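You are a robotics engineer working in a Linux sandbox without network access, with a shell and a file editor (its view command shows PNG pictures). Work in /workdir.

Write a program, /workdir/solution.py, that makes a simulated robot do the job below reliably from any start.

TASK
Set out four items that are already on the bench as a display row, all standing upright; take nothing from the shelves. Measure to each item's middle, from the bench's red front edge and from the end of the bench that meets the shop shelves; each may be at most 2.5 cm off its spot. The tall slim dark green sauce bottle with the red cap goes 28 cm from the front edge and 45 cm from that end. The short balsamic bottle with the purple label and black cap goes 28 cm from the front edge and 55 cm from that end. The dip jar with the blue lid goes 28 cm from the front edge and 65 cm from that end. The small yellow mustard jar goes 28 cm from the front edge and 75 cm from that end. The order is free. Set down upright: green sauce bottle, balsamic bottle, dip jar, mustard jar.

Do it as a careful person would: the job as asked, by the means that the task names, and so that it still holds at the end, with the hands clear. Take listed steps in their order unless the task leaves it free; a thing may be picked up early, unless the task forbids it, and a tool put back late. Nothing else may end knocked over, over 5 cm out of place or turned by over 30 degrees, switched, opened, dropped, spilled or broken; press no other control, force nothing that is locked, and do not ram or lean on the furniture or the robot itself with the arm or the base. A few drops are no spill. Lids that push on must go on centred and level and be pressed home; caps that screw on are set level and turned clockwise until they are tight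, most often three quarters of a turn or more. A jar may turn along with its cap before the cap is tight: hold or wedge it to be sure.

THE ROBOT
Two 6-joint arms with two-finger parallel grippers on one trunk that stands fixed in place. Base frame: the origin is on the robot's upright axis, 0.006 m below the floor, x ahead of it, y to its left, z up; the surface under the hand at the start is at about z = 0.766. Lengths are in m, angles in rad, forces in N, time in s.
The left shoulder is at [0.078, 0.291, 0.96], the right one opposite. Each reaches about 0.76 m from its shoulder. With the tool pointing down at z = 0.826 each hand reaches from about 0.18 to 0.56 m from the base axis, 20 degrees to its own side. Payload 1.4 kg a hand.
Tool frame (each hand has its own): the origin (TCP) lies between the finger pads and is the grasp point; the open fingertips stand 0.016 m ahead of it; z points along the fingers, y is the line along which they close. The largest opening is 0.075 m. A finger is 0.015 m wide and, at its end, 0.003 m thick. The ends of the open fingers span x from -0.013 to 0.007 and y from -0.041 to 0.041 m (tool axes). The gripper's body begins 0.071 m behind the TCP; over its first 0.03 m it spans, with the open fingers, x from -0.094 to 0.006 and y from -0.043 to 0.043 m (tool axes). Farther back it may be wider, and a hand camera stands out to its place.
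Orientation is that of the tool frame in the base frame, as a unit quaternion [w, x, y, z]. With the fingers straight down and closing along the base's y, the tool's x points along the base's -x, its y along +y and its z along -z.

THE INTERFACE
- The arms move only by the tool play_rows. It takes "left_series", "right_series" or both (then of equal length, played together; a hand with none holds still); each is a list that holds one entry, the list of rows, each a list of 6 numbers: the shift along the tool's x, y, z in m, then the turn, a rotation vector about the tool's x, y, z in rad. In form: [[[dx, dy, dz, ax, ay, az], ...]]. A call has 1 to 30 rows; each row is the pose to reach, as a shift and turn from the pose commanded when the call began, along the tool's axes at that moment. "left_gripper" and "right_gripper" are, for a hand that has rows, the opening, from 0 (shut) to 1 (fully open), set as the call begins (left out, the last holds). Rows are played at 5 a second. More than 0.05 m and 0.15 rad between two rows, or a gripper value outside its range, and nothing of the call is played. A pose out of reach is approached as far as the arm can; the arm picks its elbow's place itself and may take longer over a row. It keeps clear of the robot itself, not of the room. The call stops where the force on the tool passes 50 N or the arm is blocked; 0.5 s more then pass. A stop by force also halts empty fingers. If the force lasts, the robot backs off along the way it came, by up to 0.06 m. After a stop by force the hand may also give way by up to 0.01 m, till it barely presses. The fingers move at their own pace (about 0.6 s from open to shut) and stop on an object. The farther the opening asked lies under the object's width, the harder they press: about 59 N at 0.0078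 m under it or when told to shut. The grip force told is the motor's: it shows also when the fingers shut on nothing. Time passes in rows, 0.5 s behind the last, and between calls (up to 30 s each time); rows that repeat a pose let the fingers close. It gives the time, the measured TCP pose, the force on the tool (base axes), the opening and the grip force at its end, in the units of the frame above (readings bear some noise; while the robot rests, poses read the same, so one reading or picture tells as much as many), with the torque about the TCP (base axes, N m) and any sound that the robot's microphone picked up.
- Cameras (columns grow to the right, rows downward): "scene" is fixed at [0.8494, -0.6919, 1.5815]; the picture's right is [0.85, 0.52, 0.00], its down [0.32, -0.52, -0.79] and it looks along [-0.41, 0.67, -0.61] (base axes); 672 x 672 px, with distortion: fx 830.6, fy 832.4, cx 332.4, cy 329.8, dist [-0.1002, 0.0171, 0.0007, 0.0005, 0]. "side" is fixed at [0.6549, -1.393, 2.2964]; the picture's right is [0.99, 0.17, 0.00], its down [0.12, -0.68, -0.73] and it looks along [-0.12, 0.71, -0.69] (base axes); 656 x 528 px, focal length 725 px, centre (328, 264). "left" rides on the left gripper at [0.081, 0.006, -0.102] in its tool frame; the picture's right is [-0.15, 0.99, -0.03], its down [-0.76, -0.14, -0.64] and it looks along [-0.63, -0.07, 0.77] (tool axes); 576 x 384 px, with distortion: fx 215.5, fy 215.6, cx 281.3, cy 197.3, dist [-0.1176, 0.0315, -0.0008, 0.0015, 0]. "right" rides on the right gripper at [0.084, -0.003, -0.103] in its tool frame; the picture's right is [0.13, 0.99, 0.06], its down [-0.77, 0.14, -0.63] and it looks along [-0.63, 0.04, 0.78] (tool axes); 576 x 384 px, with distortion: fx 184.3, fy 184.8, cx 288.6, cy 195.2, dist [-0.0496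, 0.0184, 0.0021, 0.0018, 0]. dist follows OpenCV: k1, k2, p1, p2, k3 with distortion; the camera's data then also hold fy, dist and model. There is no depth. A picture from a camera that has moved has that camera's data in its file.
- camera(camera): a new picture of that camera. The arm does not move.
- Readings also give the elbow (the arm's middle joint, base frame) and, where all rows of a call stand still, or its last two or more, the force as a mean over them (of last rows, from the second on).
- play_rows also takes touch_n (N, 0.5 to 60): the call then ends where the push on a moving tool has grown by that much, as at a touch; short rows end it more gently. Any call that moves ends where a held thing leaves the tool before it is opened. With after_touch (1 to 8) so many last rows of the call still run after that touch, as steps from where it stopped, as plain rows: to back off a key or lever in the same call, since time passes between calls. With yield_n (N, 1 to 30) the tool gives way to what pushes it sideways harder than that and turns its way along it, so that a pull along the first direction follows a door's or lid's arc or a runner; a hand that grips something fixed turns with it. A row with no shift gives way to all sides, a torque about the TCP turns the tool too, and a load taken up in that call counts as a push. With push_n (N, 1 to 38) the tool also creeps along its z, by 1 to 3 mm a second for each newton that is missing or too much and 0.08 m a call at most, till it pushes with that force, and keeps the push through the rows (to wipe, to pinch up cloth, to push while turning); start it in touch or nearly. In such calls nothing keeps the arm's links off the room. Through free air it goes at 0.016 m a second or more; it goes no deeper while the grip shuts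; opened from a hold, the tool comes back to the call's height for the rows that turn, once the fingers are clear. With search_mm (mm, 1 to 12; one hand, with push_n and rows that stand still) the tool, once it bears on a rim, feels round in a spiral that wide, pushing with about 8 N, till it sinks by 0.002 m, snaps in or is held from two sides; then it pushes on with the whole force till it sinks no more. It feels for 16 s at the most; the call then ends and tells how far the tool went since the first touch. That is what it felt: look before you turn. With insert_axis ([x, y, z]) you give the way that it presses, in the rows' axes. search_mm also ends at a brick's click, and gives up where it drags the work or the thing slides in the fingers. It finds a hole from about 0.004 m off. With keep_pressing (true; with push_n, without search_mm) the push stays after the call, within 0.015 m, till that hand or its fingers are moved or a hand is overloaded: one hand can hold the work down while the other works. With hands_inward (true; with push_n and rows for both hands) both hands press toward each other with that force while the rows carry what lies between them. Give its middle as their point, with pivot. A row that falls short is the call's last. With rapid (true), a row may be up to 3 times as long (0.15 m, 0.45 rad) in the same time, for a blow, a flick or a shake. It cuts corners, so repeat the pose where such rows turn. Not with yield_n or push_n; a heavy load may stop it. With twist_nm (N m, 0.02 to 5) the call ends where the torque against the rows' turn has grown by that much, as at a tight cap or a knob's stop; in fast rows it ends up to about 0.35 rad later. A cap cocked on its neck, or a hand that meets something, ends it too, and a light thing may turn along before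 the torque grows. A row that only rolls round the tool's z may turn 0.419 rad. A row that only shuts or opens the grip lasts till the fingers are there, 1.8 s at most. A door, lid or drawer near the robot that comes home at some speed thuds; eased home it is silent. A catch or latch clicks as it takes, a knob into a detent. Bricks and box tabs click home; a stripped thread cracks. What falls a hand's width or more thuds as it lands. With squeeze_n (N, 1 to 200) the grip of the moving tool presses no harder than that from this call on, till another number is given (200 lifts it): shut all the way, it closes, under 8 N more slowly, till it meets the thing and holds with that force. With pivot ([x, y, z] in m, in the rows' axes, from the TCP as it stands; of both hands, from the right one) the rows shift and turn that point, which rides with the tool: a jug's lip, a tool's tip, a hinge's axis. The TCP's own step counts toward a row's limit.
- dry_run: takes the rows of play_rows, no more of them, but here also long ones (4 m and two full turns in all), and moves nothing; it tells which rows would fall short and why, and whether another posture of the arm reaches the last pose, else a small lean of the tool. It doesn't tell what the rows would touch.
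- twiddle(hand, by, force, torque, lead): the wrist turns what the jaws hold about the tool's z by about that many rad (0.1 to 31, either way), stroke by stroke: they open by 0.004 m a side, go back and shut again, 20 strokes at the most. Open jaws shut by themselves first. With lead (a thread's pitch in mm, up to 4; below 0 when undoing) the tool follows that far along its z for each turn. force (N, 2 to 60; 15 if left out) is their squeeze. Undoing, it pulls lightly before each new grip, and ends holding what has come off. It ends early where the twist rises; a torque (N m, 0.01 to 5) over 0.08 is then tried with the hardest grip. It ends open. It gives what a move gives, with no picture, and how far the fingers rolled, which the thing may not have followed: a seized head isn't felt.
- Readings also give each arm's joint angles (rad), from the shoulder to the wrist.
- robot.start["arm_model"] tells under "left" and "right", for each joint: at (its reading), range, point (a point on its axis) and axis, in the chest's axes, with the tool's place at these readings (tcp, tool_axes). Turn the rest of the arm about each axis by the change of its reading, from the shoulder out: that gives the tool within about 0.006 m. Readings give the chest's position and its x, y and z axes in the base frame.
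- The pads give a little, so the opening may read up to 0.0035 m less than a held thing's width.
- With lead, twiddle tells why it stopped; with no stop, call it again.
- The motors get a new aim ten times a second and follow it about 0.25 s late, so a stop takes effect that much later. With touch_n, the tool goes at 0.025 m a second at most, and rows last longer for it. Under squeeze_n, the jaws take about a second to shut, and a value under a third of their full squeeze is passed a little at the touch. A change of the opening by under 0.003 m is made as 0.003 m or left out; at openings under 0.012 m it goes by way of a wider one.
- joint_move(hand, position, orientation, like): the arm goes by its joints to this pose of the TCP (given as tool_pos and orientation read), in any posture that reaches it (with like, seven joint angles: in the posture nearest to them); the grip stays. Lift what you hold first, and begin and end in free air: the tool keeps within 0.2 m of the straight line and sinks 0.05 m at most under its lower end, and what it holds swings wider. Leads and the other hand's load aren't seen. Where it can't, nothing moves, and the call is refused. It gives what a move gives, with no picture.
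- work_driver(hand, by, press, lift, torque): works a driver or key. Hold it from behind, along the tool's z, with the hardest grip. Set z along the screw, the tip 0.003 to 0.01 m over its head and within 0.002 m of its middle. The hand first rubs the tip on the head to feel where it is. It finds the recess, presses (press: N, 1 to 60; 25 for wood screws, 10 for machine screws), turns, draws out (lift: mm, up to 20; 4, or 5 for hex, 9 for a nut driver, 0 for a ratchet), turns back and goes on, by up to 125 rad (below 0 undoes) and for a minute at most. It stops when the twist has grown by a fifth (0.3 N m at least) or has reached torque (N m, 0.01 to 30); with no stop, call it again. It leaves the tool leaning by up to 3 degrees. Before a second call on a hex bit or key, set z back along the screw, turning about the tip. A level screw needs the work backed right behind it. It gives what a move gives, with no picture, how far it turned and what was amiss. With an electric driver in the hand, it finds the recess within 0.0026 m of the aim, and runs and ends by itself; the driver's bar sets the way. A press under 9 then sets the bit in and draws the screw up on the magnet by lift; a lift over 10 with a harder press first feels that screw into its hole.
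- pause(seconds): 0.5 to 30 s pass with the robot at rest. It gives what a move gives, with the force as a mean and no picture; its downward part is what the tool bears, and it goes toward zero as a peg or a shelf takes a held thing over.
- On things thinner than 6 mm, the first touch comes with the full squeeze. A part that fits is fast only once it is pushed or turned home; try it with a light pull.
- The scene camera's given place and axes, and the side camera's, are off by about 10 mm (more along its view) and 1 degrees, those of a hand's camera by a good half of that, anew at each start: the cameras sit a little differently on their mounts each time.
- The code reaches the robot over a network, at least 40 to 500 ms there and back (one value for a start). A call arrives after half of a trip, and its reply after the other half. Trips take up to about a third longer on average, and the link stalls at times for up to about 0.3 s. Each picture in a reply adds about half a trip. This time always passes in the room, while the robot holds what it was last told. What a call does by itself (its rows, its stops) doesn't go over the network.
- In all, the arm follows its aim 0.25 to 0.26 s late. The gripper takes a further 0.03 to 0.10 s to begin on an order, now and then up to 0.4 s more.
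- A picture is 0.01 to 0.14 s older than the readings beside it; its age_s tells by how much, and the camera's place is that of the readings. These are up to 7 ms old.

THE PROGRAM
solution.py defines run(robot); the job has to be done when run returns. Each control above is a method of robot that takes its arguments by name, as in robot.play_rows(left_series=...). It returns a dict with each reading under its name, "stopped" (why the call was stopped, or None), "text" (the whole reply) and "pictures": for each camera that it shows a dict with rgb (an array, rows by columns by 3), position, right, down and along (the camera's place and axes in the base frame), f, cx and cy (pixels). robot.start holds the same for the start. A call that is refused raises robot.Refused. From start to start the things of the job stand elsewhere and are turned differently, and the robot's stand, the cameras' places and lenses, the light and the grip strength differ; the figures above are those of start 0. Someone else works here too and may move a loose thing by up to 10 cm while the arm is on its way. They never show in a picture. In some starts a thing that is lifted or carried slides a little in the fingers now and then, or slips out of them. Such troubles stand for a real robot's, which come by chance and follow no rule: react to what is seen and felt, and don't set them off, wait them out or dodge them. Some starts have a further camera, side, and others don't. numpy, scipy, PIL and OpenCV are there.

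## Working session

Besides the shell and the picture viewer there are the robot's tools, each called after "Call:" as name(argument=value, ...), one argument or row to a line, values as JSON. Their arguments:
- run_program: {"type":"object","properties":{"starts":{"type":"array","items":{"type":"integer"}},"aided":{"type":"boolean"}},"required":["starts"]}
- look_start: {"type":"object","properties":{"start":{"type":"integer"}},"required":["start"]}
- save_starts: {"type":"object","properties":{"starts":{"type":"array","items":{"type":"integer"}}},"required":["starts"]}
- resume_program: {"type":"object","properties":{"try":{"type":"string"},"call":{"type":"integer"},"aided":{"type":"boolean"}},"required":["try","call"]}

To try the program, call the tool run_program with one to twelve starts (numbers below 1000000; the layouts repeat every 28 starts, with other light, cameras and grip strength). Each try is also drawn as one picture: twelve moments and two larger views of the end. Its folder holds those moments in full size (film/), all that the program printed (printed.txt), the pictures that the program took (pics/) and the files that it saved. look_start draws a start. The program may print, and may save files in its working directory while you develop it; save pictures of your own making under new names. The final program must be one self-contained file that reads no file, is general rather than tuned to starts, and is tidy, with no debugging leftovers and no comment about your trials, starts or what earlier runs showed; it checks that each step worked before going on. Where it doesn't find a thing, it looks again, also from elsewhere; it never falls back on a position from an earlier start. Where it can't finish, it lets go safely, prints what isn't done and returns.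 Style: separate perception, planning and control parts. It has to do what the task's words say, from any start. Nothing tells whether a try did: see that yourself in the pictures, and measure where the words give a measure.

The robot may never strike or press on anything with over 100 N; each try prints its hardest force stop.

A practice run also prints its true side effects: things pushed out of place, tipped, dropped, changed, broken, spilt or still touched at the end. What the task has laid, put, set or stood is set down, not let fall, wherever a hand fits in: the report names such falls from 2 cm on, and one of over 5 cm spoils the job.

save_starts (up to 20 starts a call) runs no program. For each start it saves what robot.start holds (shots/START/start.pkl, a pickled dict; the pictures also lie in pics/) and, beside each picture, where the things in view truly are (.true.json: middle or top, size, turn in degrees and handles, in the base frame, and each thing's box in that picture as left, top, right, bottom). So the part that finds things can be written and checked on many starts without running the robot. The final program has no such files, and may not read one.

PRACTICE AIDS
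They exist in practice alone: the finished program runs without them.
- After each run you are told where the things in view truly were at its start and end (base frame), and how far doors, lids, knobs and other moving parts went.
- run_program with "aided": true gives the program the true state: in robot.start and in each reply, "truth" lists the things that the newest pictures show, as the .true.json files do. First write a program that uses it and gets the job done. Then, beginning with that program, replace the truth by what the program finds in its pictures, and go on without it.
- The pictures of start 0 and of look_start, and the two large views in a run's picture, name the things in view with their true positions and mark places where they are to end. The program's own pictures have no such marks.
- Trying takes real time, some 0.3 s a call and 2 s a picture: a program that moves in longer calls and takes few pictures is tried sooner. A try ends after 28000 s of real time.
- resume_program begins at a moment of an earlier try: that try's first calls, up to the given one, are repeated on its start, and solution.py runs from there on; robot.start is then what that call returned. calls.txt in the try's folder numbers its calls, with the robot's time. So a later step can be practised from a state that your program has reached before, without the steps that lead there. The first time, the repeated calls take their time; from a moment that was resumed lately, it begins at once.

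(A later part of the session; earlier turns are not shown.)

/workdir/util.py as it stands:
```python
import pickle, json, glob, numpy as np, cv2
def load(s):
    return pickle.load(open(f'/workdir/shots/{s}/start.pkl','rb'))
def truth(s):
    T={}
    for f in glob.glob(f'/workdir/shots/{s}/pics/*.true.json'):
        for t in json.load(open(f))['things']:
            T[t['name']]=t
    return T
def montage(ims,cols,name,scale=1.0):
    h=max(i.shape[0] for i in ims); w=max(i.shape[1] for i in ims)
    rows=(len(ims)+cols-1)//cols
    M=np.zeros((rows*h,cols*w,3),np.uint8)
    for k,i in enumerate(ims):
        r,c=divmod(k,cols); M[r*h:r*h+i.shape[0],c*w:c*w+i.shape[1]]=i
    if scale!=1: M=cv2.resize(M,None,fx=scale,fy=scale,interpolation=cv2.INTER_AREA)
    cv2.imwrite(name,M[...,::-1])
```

Call:
run_program(
  starts=[0],
  aided=true,
)

```text
start 0: the program ran to its end; ended at 23 s after 29 calls; force stops 0; side effects: none; picture: runs/003_start0/film.png
truly, at the start (base frame, m): green chilli sauce bottle middle [0.412, 0.072, 0.863], turned -72.0 degrees; stocking bench top [0.769, -0.176, 0.766], turned -94.0 degrees; balsamic bottle middle [0.403, 0.243, 0.832], turned -102.0 degrees; burger dip jar middle [0.403, -0.167, 0.816], turned -30.0 degrees; mustard jar middle [0.41, -0.045, 0.807], turned -123.0 degrees; green chilli sauce cap middle [0.412, 0.072, 0.954], turned -72.0 degrees; burger dip lid middle [0.403, -0.167, 0.86], turned -30.0 degrees; balsamic cap middle [0.403, 0.243, 0.891], turned -102.0 degrees; mustard lid middle [0.41, -0.045, 0.846], turned -123.0 degrees; tasting dish middle [0.542, -0.331, 0.781], turned -125.0 degrees; rubber stamp middle [0.692, -0.102, 0.805], turned -133.0 degrees; ink pad middle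 [0.677, -0.239, 0.774], turned -72.0 degrees
truly, at the end (base frame, m): green chilli sauce bottle middle [0.412, 0.072, 0.863], turned -72.0 degrees; stocking bench top [0.769, -0.176, 0.766], turned -94.0 degrees; balsamic bottle middle [0.403, 0.243, 0.832], turned -102.0 degrees; burger dip jar middle [0.403, -0.167, 0.816], turned -30.0 degrees; mustard jar middle [0.41, -0.045, 0.807], turned -123.0 degrees; balsamic cap middle [0.403, 0.243, 0.891], turned -102.0 degrees; burger dip lid middle [0.403, -0.167, 0.86], turned -30.0 degrees; tasting dish middle [0.542, -0.331, 0.781], turned -125.0 degrees; tasting dish middle [0.566, -0.469, 0.781], turned -64.0 degrees; sponge middle [0.536, -0.597, 0.782]; green chilli sauce cap middle [0.412, 0.072, 0.954], turned -72.0 degrees; stock card middle [0.325, -0.764, 0.766], turned -94.0 degrees; mustard lid middle [0.41, -0.045, 0.846], turned -123.0 degrees
nt: [0.06, 0.03, -0.02]
right_gripper_width: 0.075
right_finger_force: 0.1
right_joint angles: [0.534, 0.031, 0.0, 1.511, 1.517, 1.581, 0.19]
right_elbow: [0.084, -0.286, 1.2241]
left joints allow a turn about the tool's z of: [2.269, -2.094]
right joints allow a turn about the tool's z of: [1.92, -2.443]
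chest position: [-0.0, -0.0, 0.9599]
chest axes: [[1.0, 0.0, 0.0], [0.0, 1.0, 0.0], [0.0, 0.0, 1.0]] ['stopped', 'text', 't', 'left_tool_pos', 'left_orientation', 'left_force', 'left_mean force', 'left_moment', 'left_gripper_width', 'left_finger_force', 'left_joint angles', 'left_elbow', 'right_tool_pos', 'right_orientation', 'right_force', 'right_mean force', 'right_moment', 'right_gripper_width', 'right_finger_force', 'right_joint angles', 'right_elbow', "left joints allow a turn about the tool's z of", "right joints allow a turn about the tool's z of", 'chest position', 'chest axes', 'truth', 'pictures']
   left [-0.0007 -0.0011 -0.0038] [ 0.17  0.55 -0.17] [-0.9, 0.3, -2.6]
   right [ 0.0002  0.0022 -0.0021] [ 0.23  0.38 -0.27] [-0.5, 0.5, -2.1]
taken ['stopped', 'text', 'taken', 'truth', 'pictures']
taken ['stopped', 'text', 'taken', 'truth', 'pictures']
play 4.8 None [] 2.7
   left [ 0.0003 -0.0016 -0.0019] [0.34 0.19 0.13] [-2.1, -2.2, -2.6]
   right [-0.0004 -0.0007 -0.0014] [-0.33 -0.16 -0.24] [-1.5, 0.2, -2.3]
play 7.2 None [] 2.5
   left [-0.0027  0.0004 -0.0015] [-0.28  0.48 -0.04] [-1.7, 0.1, -2.0]
   right [-0.0032  0.     -0.0015] [0.26 0.49 0.16] [-1.7, 0.0, -2.2]
play 9.8 None [] 2.3
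   left [ 0.0021  0.0155 -0.0032] [ 0.56 -0.27 13.02] [3.1, 2.1, 1.9]
   right [ 0.0017 -0.0082 -0.0025] [-0.44 -0.26 -6.79] [1.4, -1.1, 1.0]
play 12.0 None [] 1.9
   left [ 0.0187  0.0253 -0.0026] [-0.11 -0.1  12.46] [-1.5, 0.5, -1.3]
   right [ 0.0063 -0.0121 -0.0002] [ 0.09  0.7  -6.06] [-2.5, -1.0, -3.7]
play 14.4 None [] 1.9
   left [ 0.0418  0.0267 -0.0017] [-0.04  0.25 12.2 ] [0.9, 0.4, 0.5]
   right [ 0.0203 -0.0126 -0.0003] [ 0.13  0.45 -6.05] [1.6, 0.2, 2.3]
play 16.6 None [] 1.9
   left [ 0.0206  0.0148 -0.0009] [ 0.12 -0.11 12.75] [2.3, -0.3, 2.7]
   right [ 0.0097 -0.0068  0.0009] [-0.08  0.41 -6.5 ] [0.5, 2.4, 2.9]
play 19.2 None [] 2.5
   left [ 0.0422  0.0199 -0.0041] [-0.06 -0.71 12.94] [-1.9, 1.3, -2.3]
   right [ 0.0218 -0.0096 -0.0018] [ 0.14 -0.2  -6.93] [-1.6, -2.0, -3.2]
play 22.2 None [] 2.8
   left [-0.0088 -0.0001 -0.0045] [-0.   -0.57 12.4 ] [-3.1, -2.6, -2.5]
   right [-0.0053  0.0019 -0.0009] [ 0.34 -0.11 -6.07] [-2.5, 1.0, -1.3]
```

```bash
cd /workdir; ls runs/003_start0 runs/003_start0/pics | head -40; cat runs/003_start0/calls.txt | cut -c1-150 | head -8; python3 -c "
from util import *
L=pickle.load(open('runs/003_start0/log.pkl','rb'))
print(L[4]['text'])
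for r in L: print(r['left_joint angles'],r['right_joint angles'])
print(L[1]['truth'][:2])
montage([r['pictures']['left']['rgb'] for r in L[1:]],3,'pics/a.png')
"
```

```text
runs/003_start0:
calls.txt
film
film.png
log.pkl
pics
printed.txt
solution.py

runs/003_start0/pics:
000_left.json
000_left.png
000_right.json
000_right.png
000_scene.json
000_scene.png
000_side.json
000_side.png
002_left.json
002_left.png
003_right.json
003_right.png
005_left.json
005_left.png
006_right.json
006_right.png
009_left.json
009_left.png
010_right.json
010_right.png
012_left.json
012_left.png
013_right.json
013_right.png
016_left.json
016_left.png
017_right.json
017_right.png
019_left.json
019_left.png
1 1.8 s play_rows
2 2.0 s camera
3 2.3 s camera
4 4.8 s play_rows
5 5.0 s camera
6 5.2 s camera
7 7.2 s play_rows
8 7.4 s camera
t: 9.8
left_tool_pos: [0.3021, 0.4155, 1.0768]
left_orientation: [0.13, 0.147, 0.98, -0.014]
left_force: [3.1, 2.1, 1.9]
left_moment: [0.05, 0.01, 0.02]
left_gripper_width: 0.0
left_finger_force: 45.5
left_joint angles: [-0.443, -0.003, 0.0, 1.417, 1.525, 1.401, -0.724]
left_elbow: [0.077, 0.3081, 1.2242]
left hand out of reach, approached as far as the arm can: row 7 (row 7: joint 4 at its end (1 is at the shoulder); short by 0.006 m and 0.105 rad)
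right_tool_pos: [0.3017, -0.3782, 1.0775]
right_orientation: [0.129, -0.2, 0.971, 0.022]
right_force: [1.4, -1.1, 1.0]
right_moment: [-0.01, -0.03, -0.06]
right_gripper_width: 0.0
right_finger_force: 45.3
right_joint angles: [-0.311, -0.056, 0.0, 1.466, 1.527, 1.407, -0.7]
right_elbow: [0.065, -0.3019, 1.2239]
left joints allow a turn about the tool's z of: [1.222, -2.967]
right joints allow a turn about the tool's z of: [0.0, -1.396]
chest position: [-0.0, -0.0, 0.9599]
chest axes: [[1.0, 0.0, 0.0], [0.0, 1.0, 0.0], [0.0, 0.0, 1.0]]
[0.478, 0.166, 0.0, 1.669, 1.307, 1.562, 0.48] [0.564, 0.309, 0.0, 1.492, 1.339, 1.562, 0.562]
[0.436, -0.021, 0.0, 1.571, 1.517, 1.574, 0.084] [0.534, 0.031, 0.0, 1.511, 1.517, 1.581, 0.19]
[-0.592, -0.012, 0.0, 1.553, 1.529, 1.527, -0.586] [-0.503, -0.073, 0.0, 1.607, 1.525, 1.532, -0.496]
[-0.565, 0.044, 0.0, 1.367, 1.485, 1.515, -0.209] [-0.469, -0.014, 0.0, 1.424, 1.482, 1.538, -0.12]
[-0.443, -0.003, 0.0, 1.417, 1.525, 1.401, -0.724] [-0.311, -0.056, 0.0, 1.466, 1.527, 1.407, -0.7]
[-0.106, 0.009, 0.0, 1.351, 1.354, 1.468, -0.216] [0.038, -0.023, 0.0, 1.368, 1.381, 1.482, -0.187]
[0.326, -0.11, 0.0, 1.628, 1.004, 1.904, 0.435] [0.482, -0.129, 0.0, 1.639, 1.028, 1.93, 0.475]
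[0.009, -0.476, 0.0, 2.018, 0.913, 1.719, 0.176] [0.178, -0.499, 0.0, 2.016, 0.955, 1.758, 0.225]
[0.276, -0.138, 0.0, 1.709, 1.122, 1.566, -0.019] [0.435, -0.147, 0.0, 1.703, 1.145, 1.585, 0.03]
[-0.621, 0.003, 0.0, 1.759, 1.37, 1.567, -0.403] [-0.497, -0.047, 0.0, 1.794, 1.395, 1.566, -0.391]
[{'name': 'green chilli sauce bottle', 'centre': [0.412, 0.072, 0.863], 'size': [0.047, 0.047, 0.194], 'yaw': -72.0, 'tilt': 0, 'foot_top_z': [0.766, 0.96]}, {'name': 'stocking bench', 'top': [0.769, -0.176, 0.766], 'size': [1.56, 0.51], 'yaw': -94.0}]
```

View /workdir/pics/a.png

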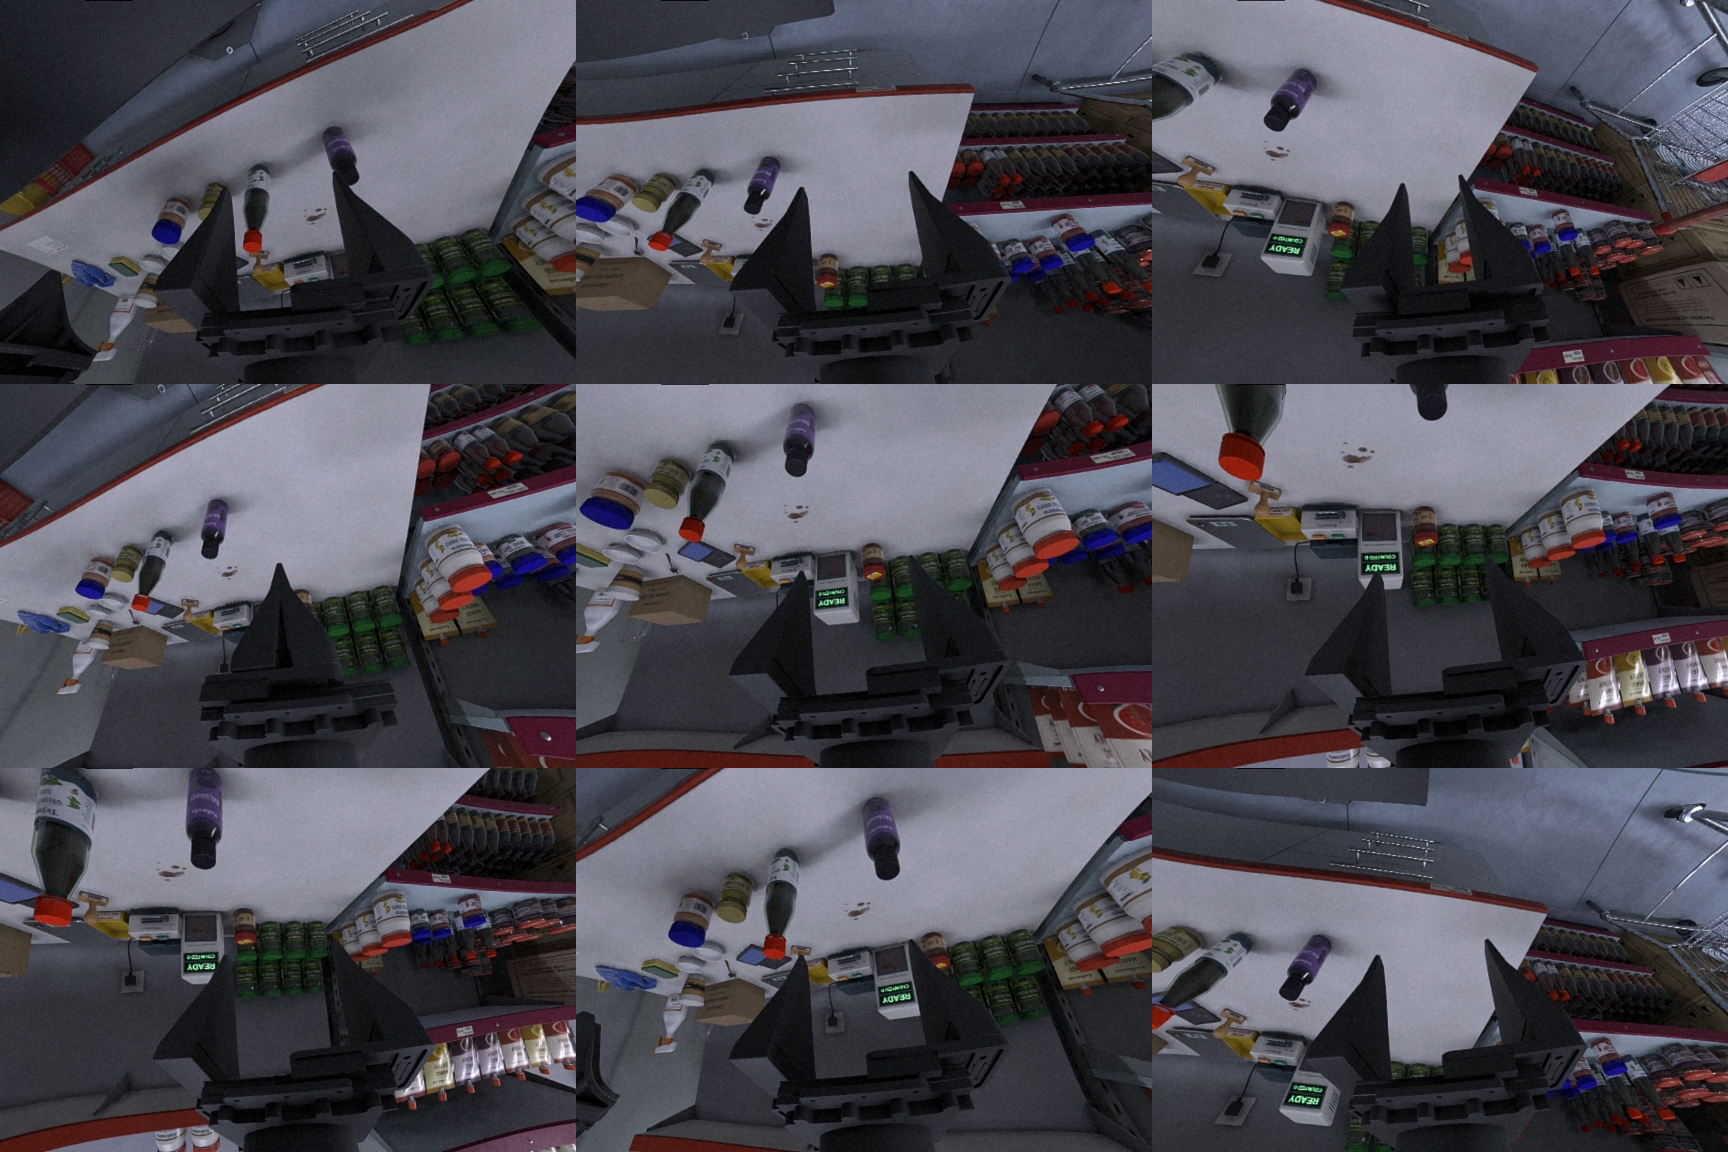

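```bash
cd /workdir; cat > colstat.py <<'E'
from util import *
np.set_printoptions(precision=2,suppress=True,linewidth=200)
def proj(p,P):
    R=np.array([p['right'],p['down'],p['along']]); X=(P-p['position'])@R.T
    K=np.array([[p['f'],0,p['cx']],[0,p.get('fy',p['f']),p['cy']],[0,0,1.]])
    return cv2.projectPoints(X,np.zeros(3),np.zeros(3),K,np.array(p.get('dist',np.zeros(5)),float))[0][:,0]
S={}
crops={}
for s in range(32):
    d=load(s)
    for c,p in d['pictures'].items():
        im=cv2.GaussianBlur(p['rgb'].astype(np.float32),(0,0),1); H,W=im.shape[:2]
        g=np.array([[x,y,0.76] for x in np.arange(.3,.58,.02) for y in np.arange(-.3,.5,.02)])
        u=proj(p,g).round().astype(int); u=u[(u[:,0]>=0)&(u[:,0]<W)&(u[:,1]>=0)&(u[:,1]<H)]
        v=im[u[:,1],u[:,0]]; b=v.sum(1); w=np.median(v[b>=np.median(b)],0)
        S.setdefault('white',[]).append(w)
        for t in json.load(open(f'shots/{s}/pics/000_{c}.true.json'))['things']:
            if 'box' in t and t['name'] in('green chilli sauce cap','burger dip lid','balsamic cap','mustard lid','balsamic bottle','mustard jar'):
                l,tp,r,bt=t['box']; x,y=(l+r)//2,(tp+bt)//2
                if 0<=x<W and 0<=y<H: S.setdefault(t['name'],[]).append(im[y,x]/w)
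            if 'box' in t and t['name'] in('balsamic bottle','mustard jar','burger dip jar','green chilli sauce bottle') and c=='scene':
                l,tp,r,bt=t['box']; cr=p['rgb'][max(tp-45,0):bt+5,max(l-5,0):r+5]/w
                crops.setdefault(t['name'],[]).append(cv2.resize((np.clip(cr,0,1.1)*230).astype(np.uint8),(56,130)))
for k,v in S.items():
    v=np.array(v); print(k,len(v))
    L=np.log(v+0.03); f=np.c_[v.mean(1),L[:,0]-L[:,1],L[:,2]-L[:,1]]
    print(np.percentile(f,[2,10,50,90,98],axis=0).T)
montage(sum([(v+v)[:32] for v in crops.values()],[]),32,'pics/a.png')
E
python3 colstat.py
```

```text
white 128
[[126.96 135.3  156.89 185.48 203.44]
 [ -0.16  -0.12  -0.05   0.02   0.06]
 [ -0.04  -0.01   0.06   0.12   0.15]]
balsamic bottle 128
[[ 0.22  0.29  0.4   0.57  0.69]
 [-0.02  0.    0.13  0.21  0.25]
 [ 0.01  0.04  0.31  0.45  0.51]]
mustard jar 128
[[ 0.2   0.23  0.29  0.39  0.5 ]
 [-0.    0.04  0.07  0.09  0.12]
 [-0.62 -0.55 -0.4  -0.29 -0.07]]
green chilli sauce cap 122
[[ 0.2   0.24  0.36  0.51  0.53]
 [ 0.87  1.15  1.49  1.76  2.01]
 [-1.29 -1.04 -0.36  0.    0.18]]
burger dip lid 124
[[ 0.23  0.25  0.32  0.37  0.39]
 [-0.37 -0.23  0.01  0.22  0.3 ]
 [ 0.6   1.34  1.59  1.89  2.09]]
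balsamic cap 125
[[ 0.08  0.1   0.16  0.33  0.43]
 [-0.08 -0.06 -0.01  0.02  0.47]
 [ 0.01  0.05  0.1   0.15  0.18]]
mustard lid 127
[[ 0.3   0.35  0.44  0.62  0.69]
 [ 0.03  0.06  0.08  0.11  0.13]
 [-0.58 -0.53 -0.45 -0.34 -0.2 ]]
```

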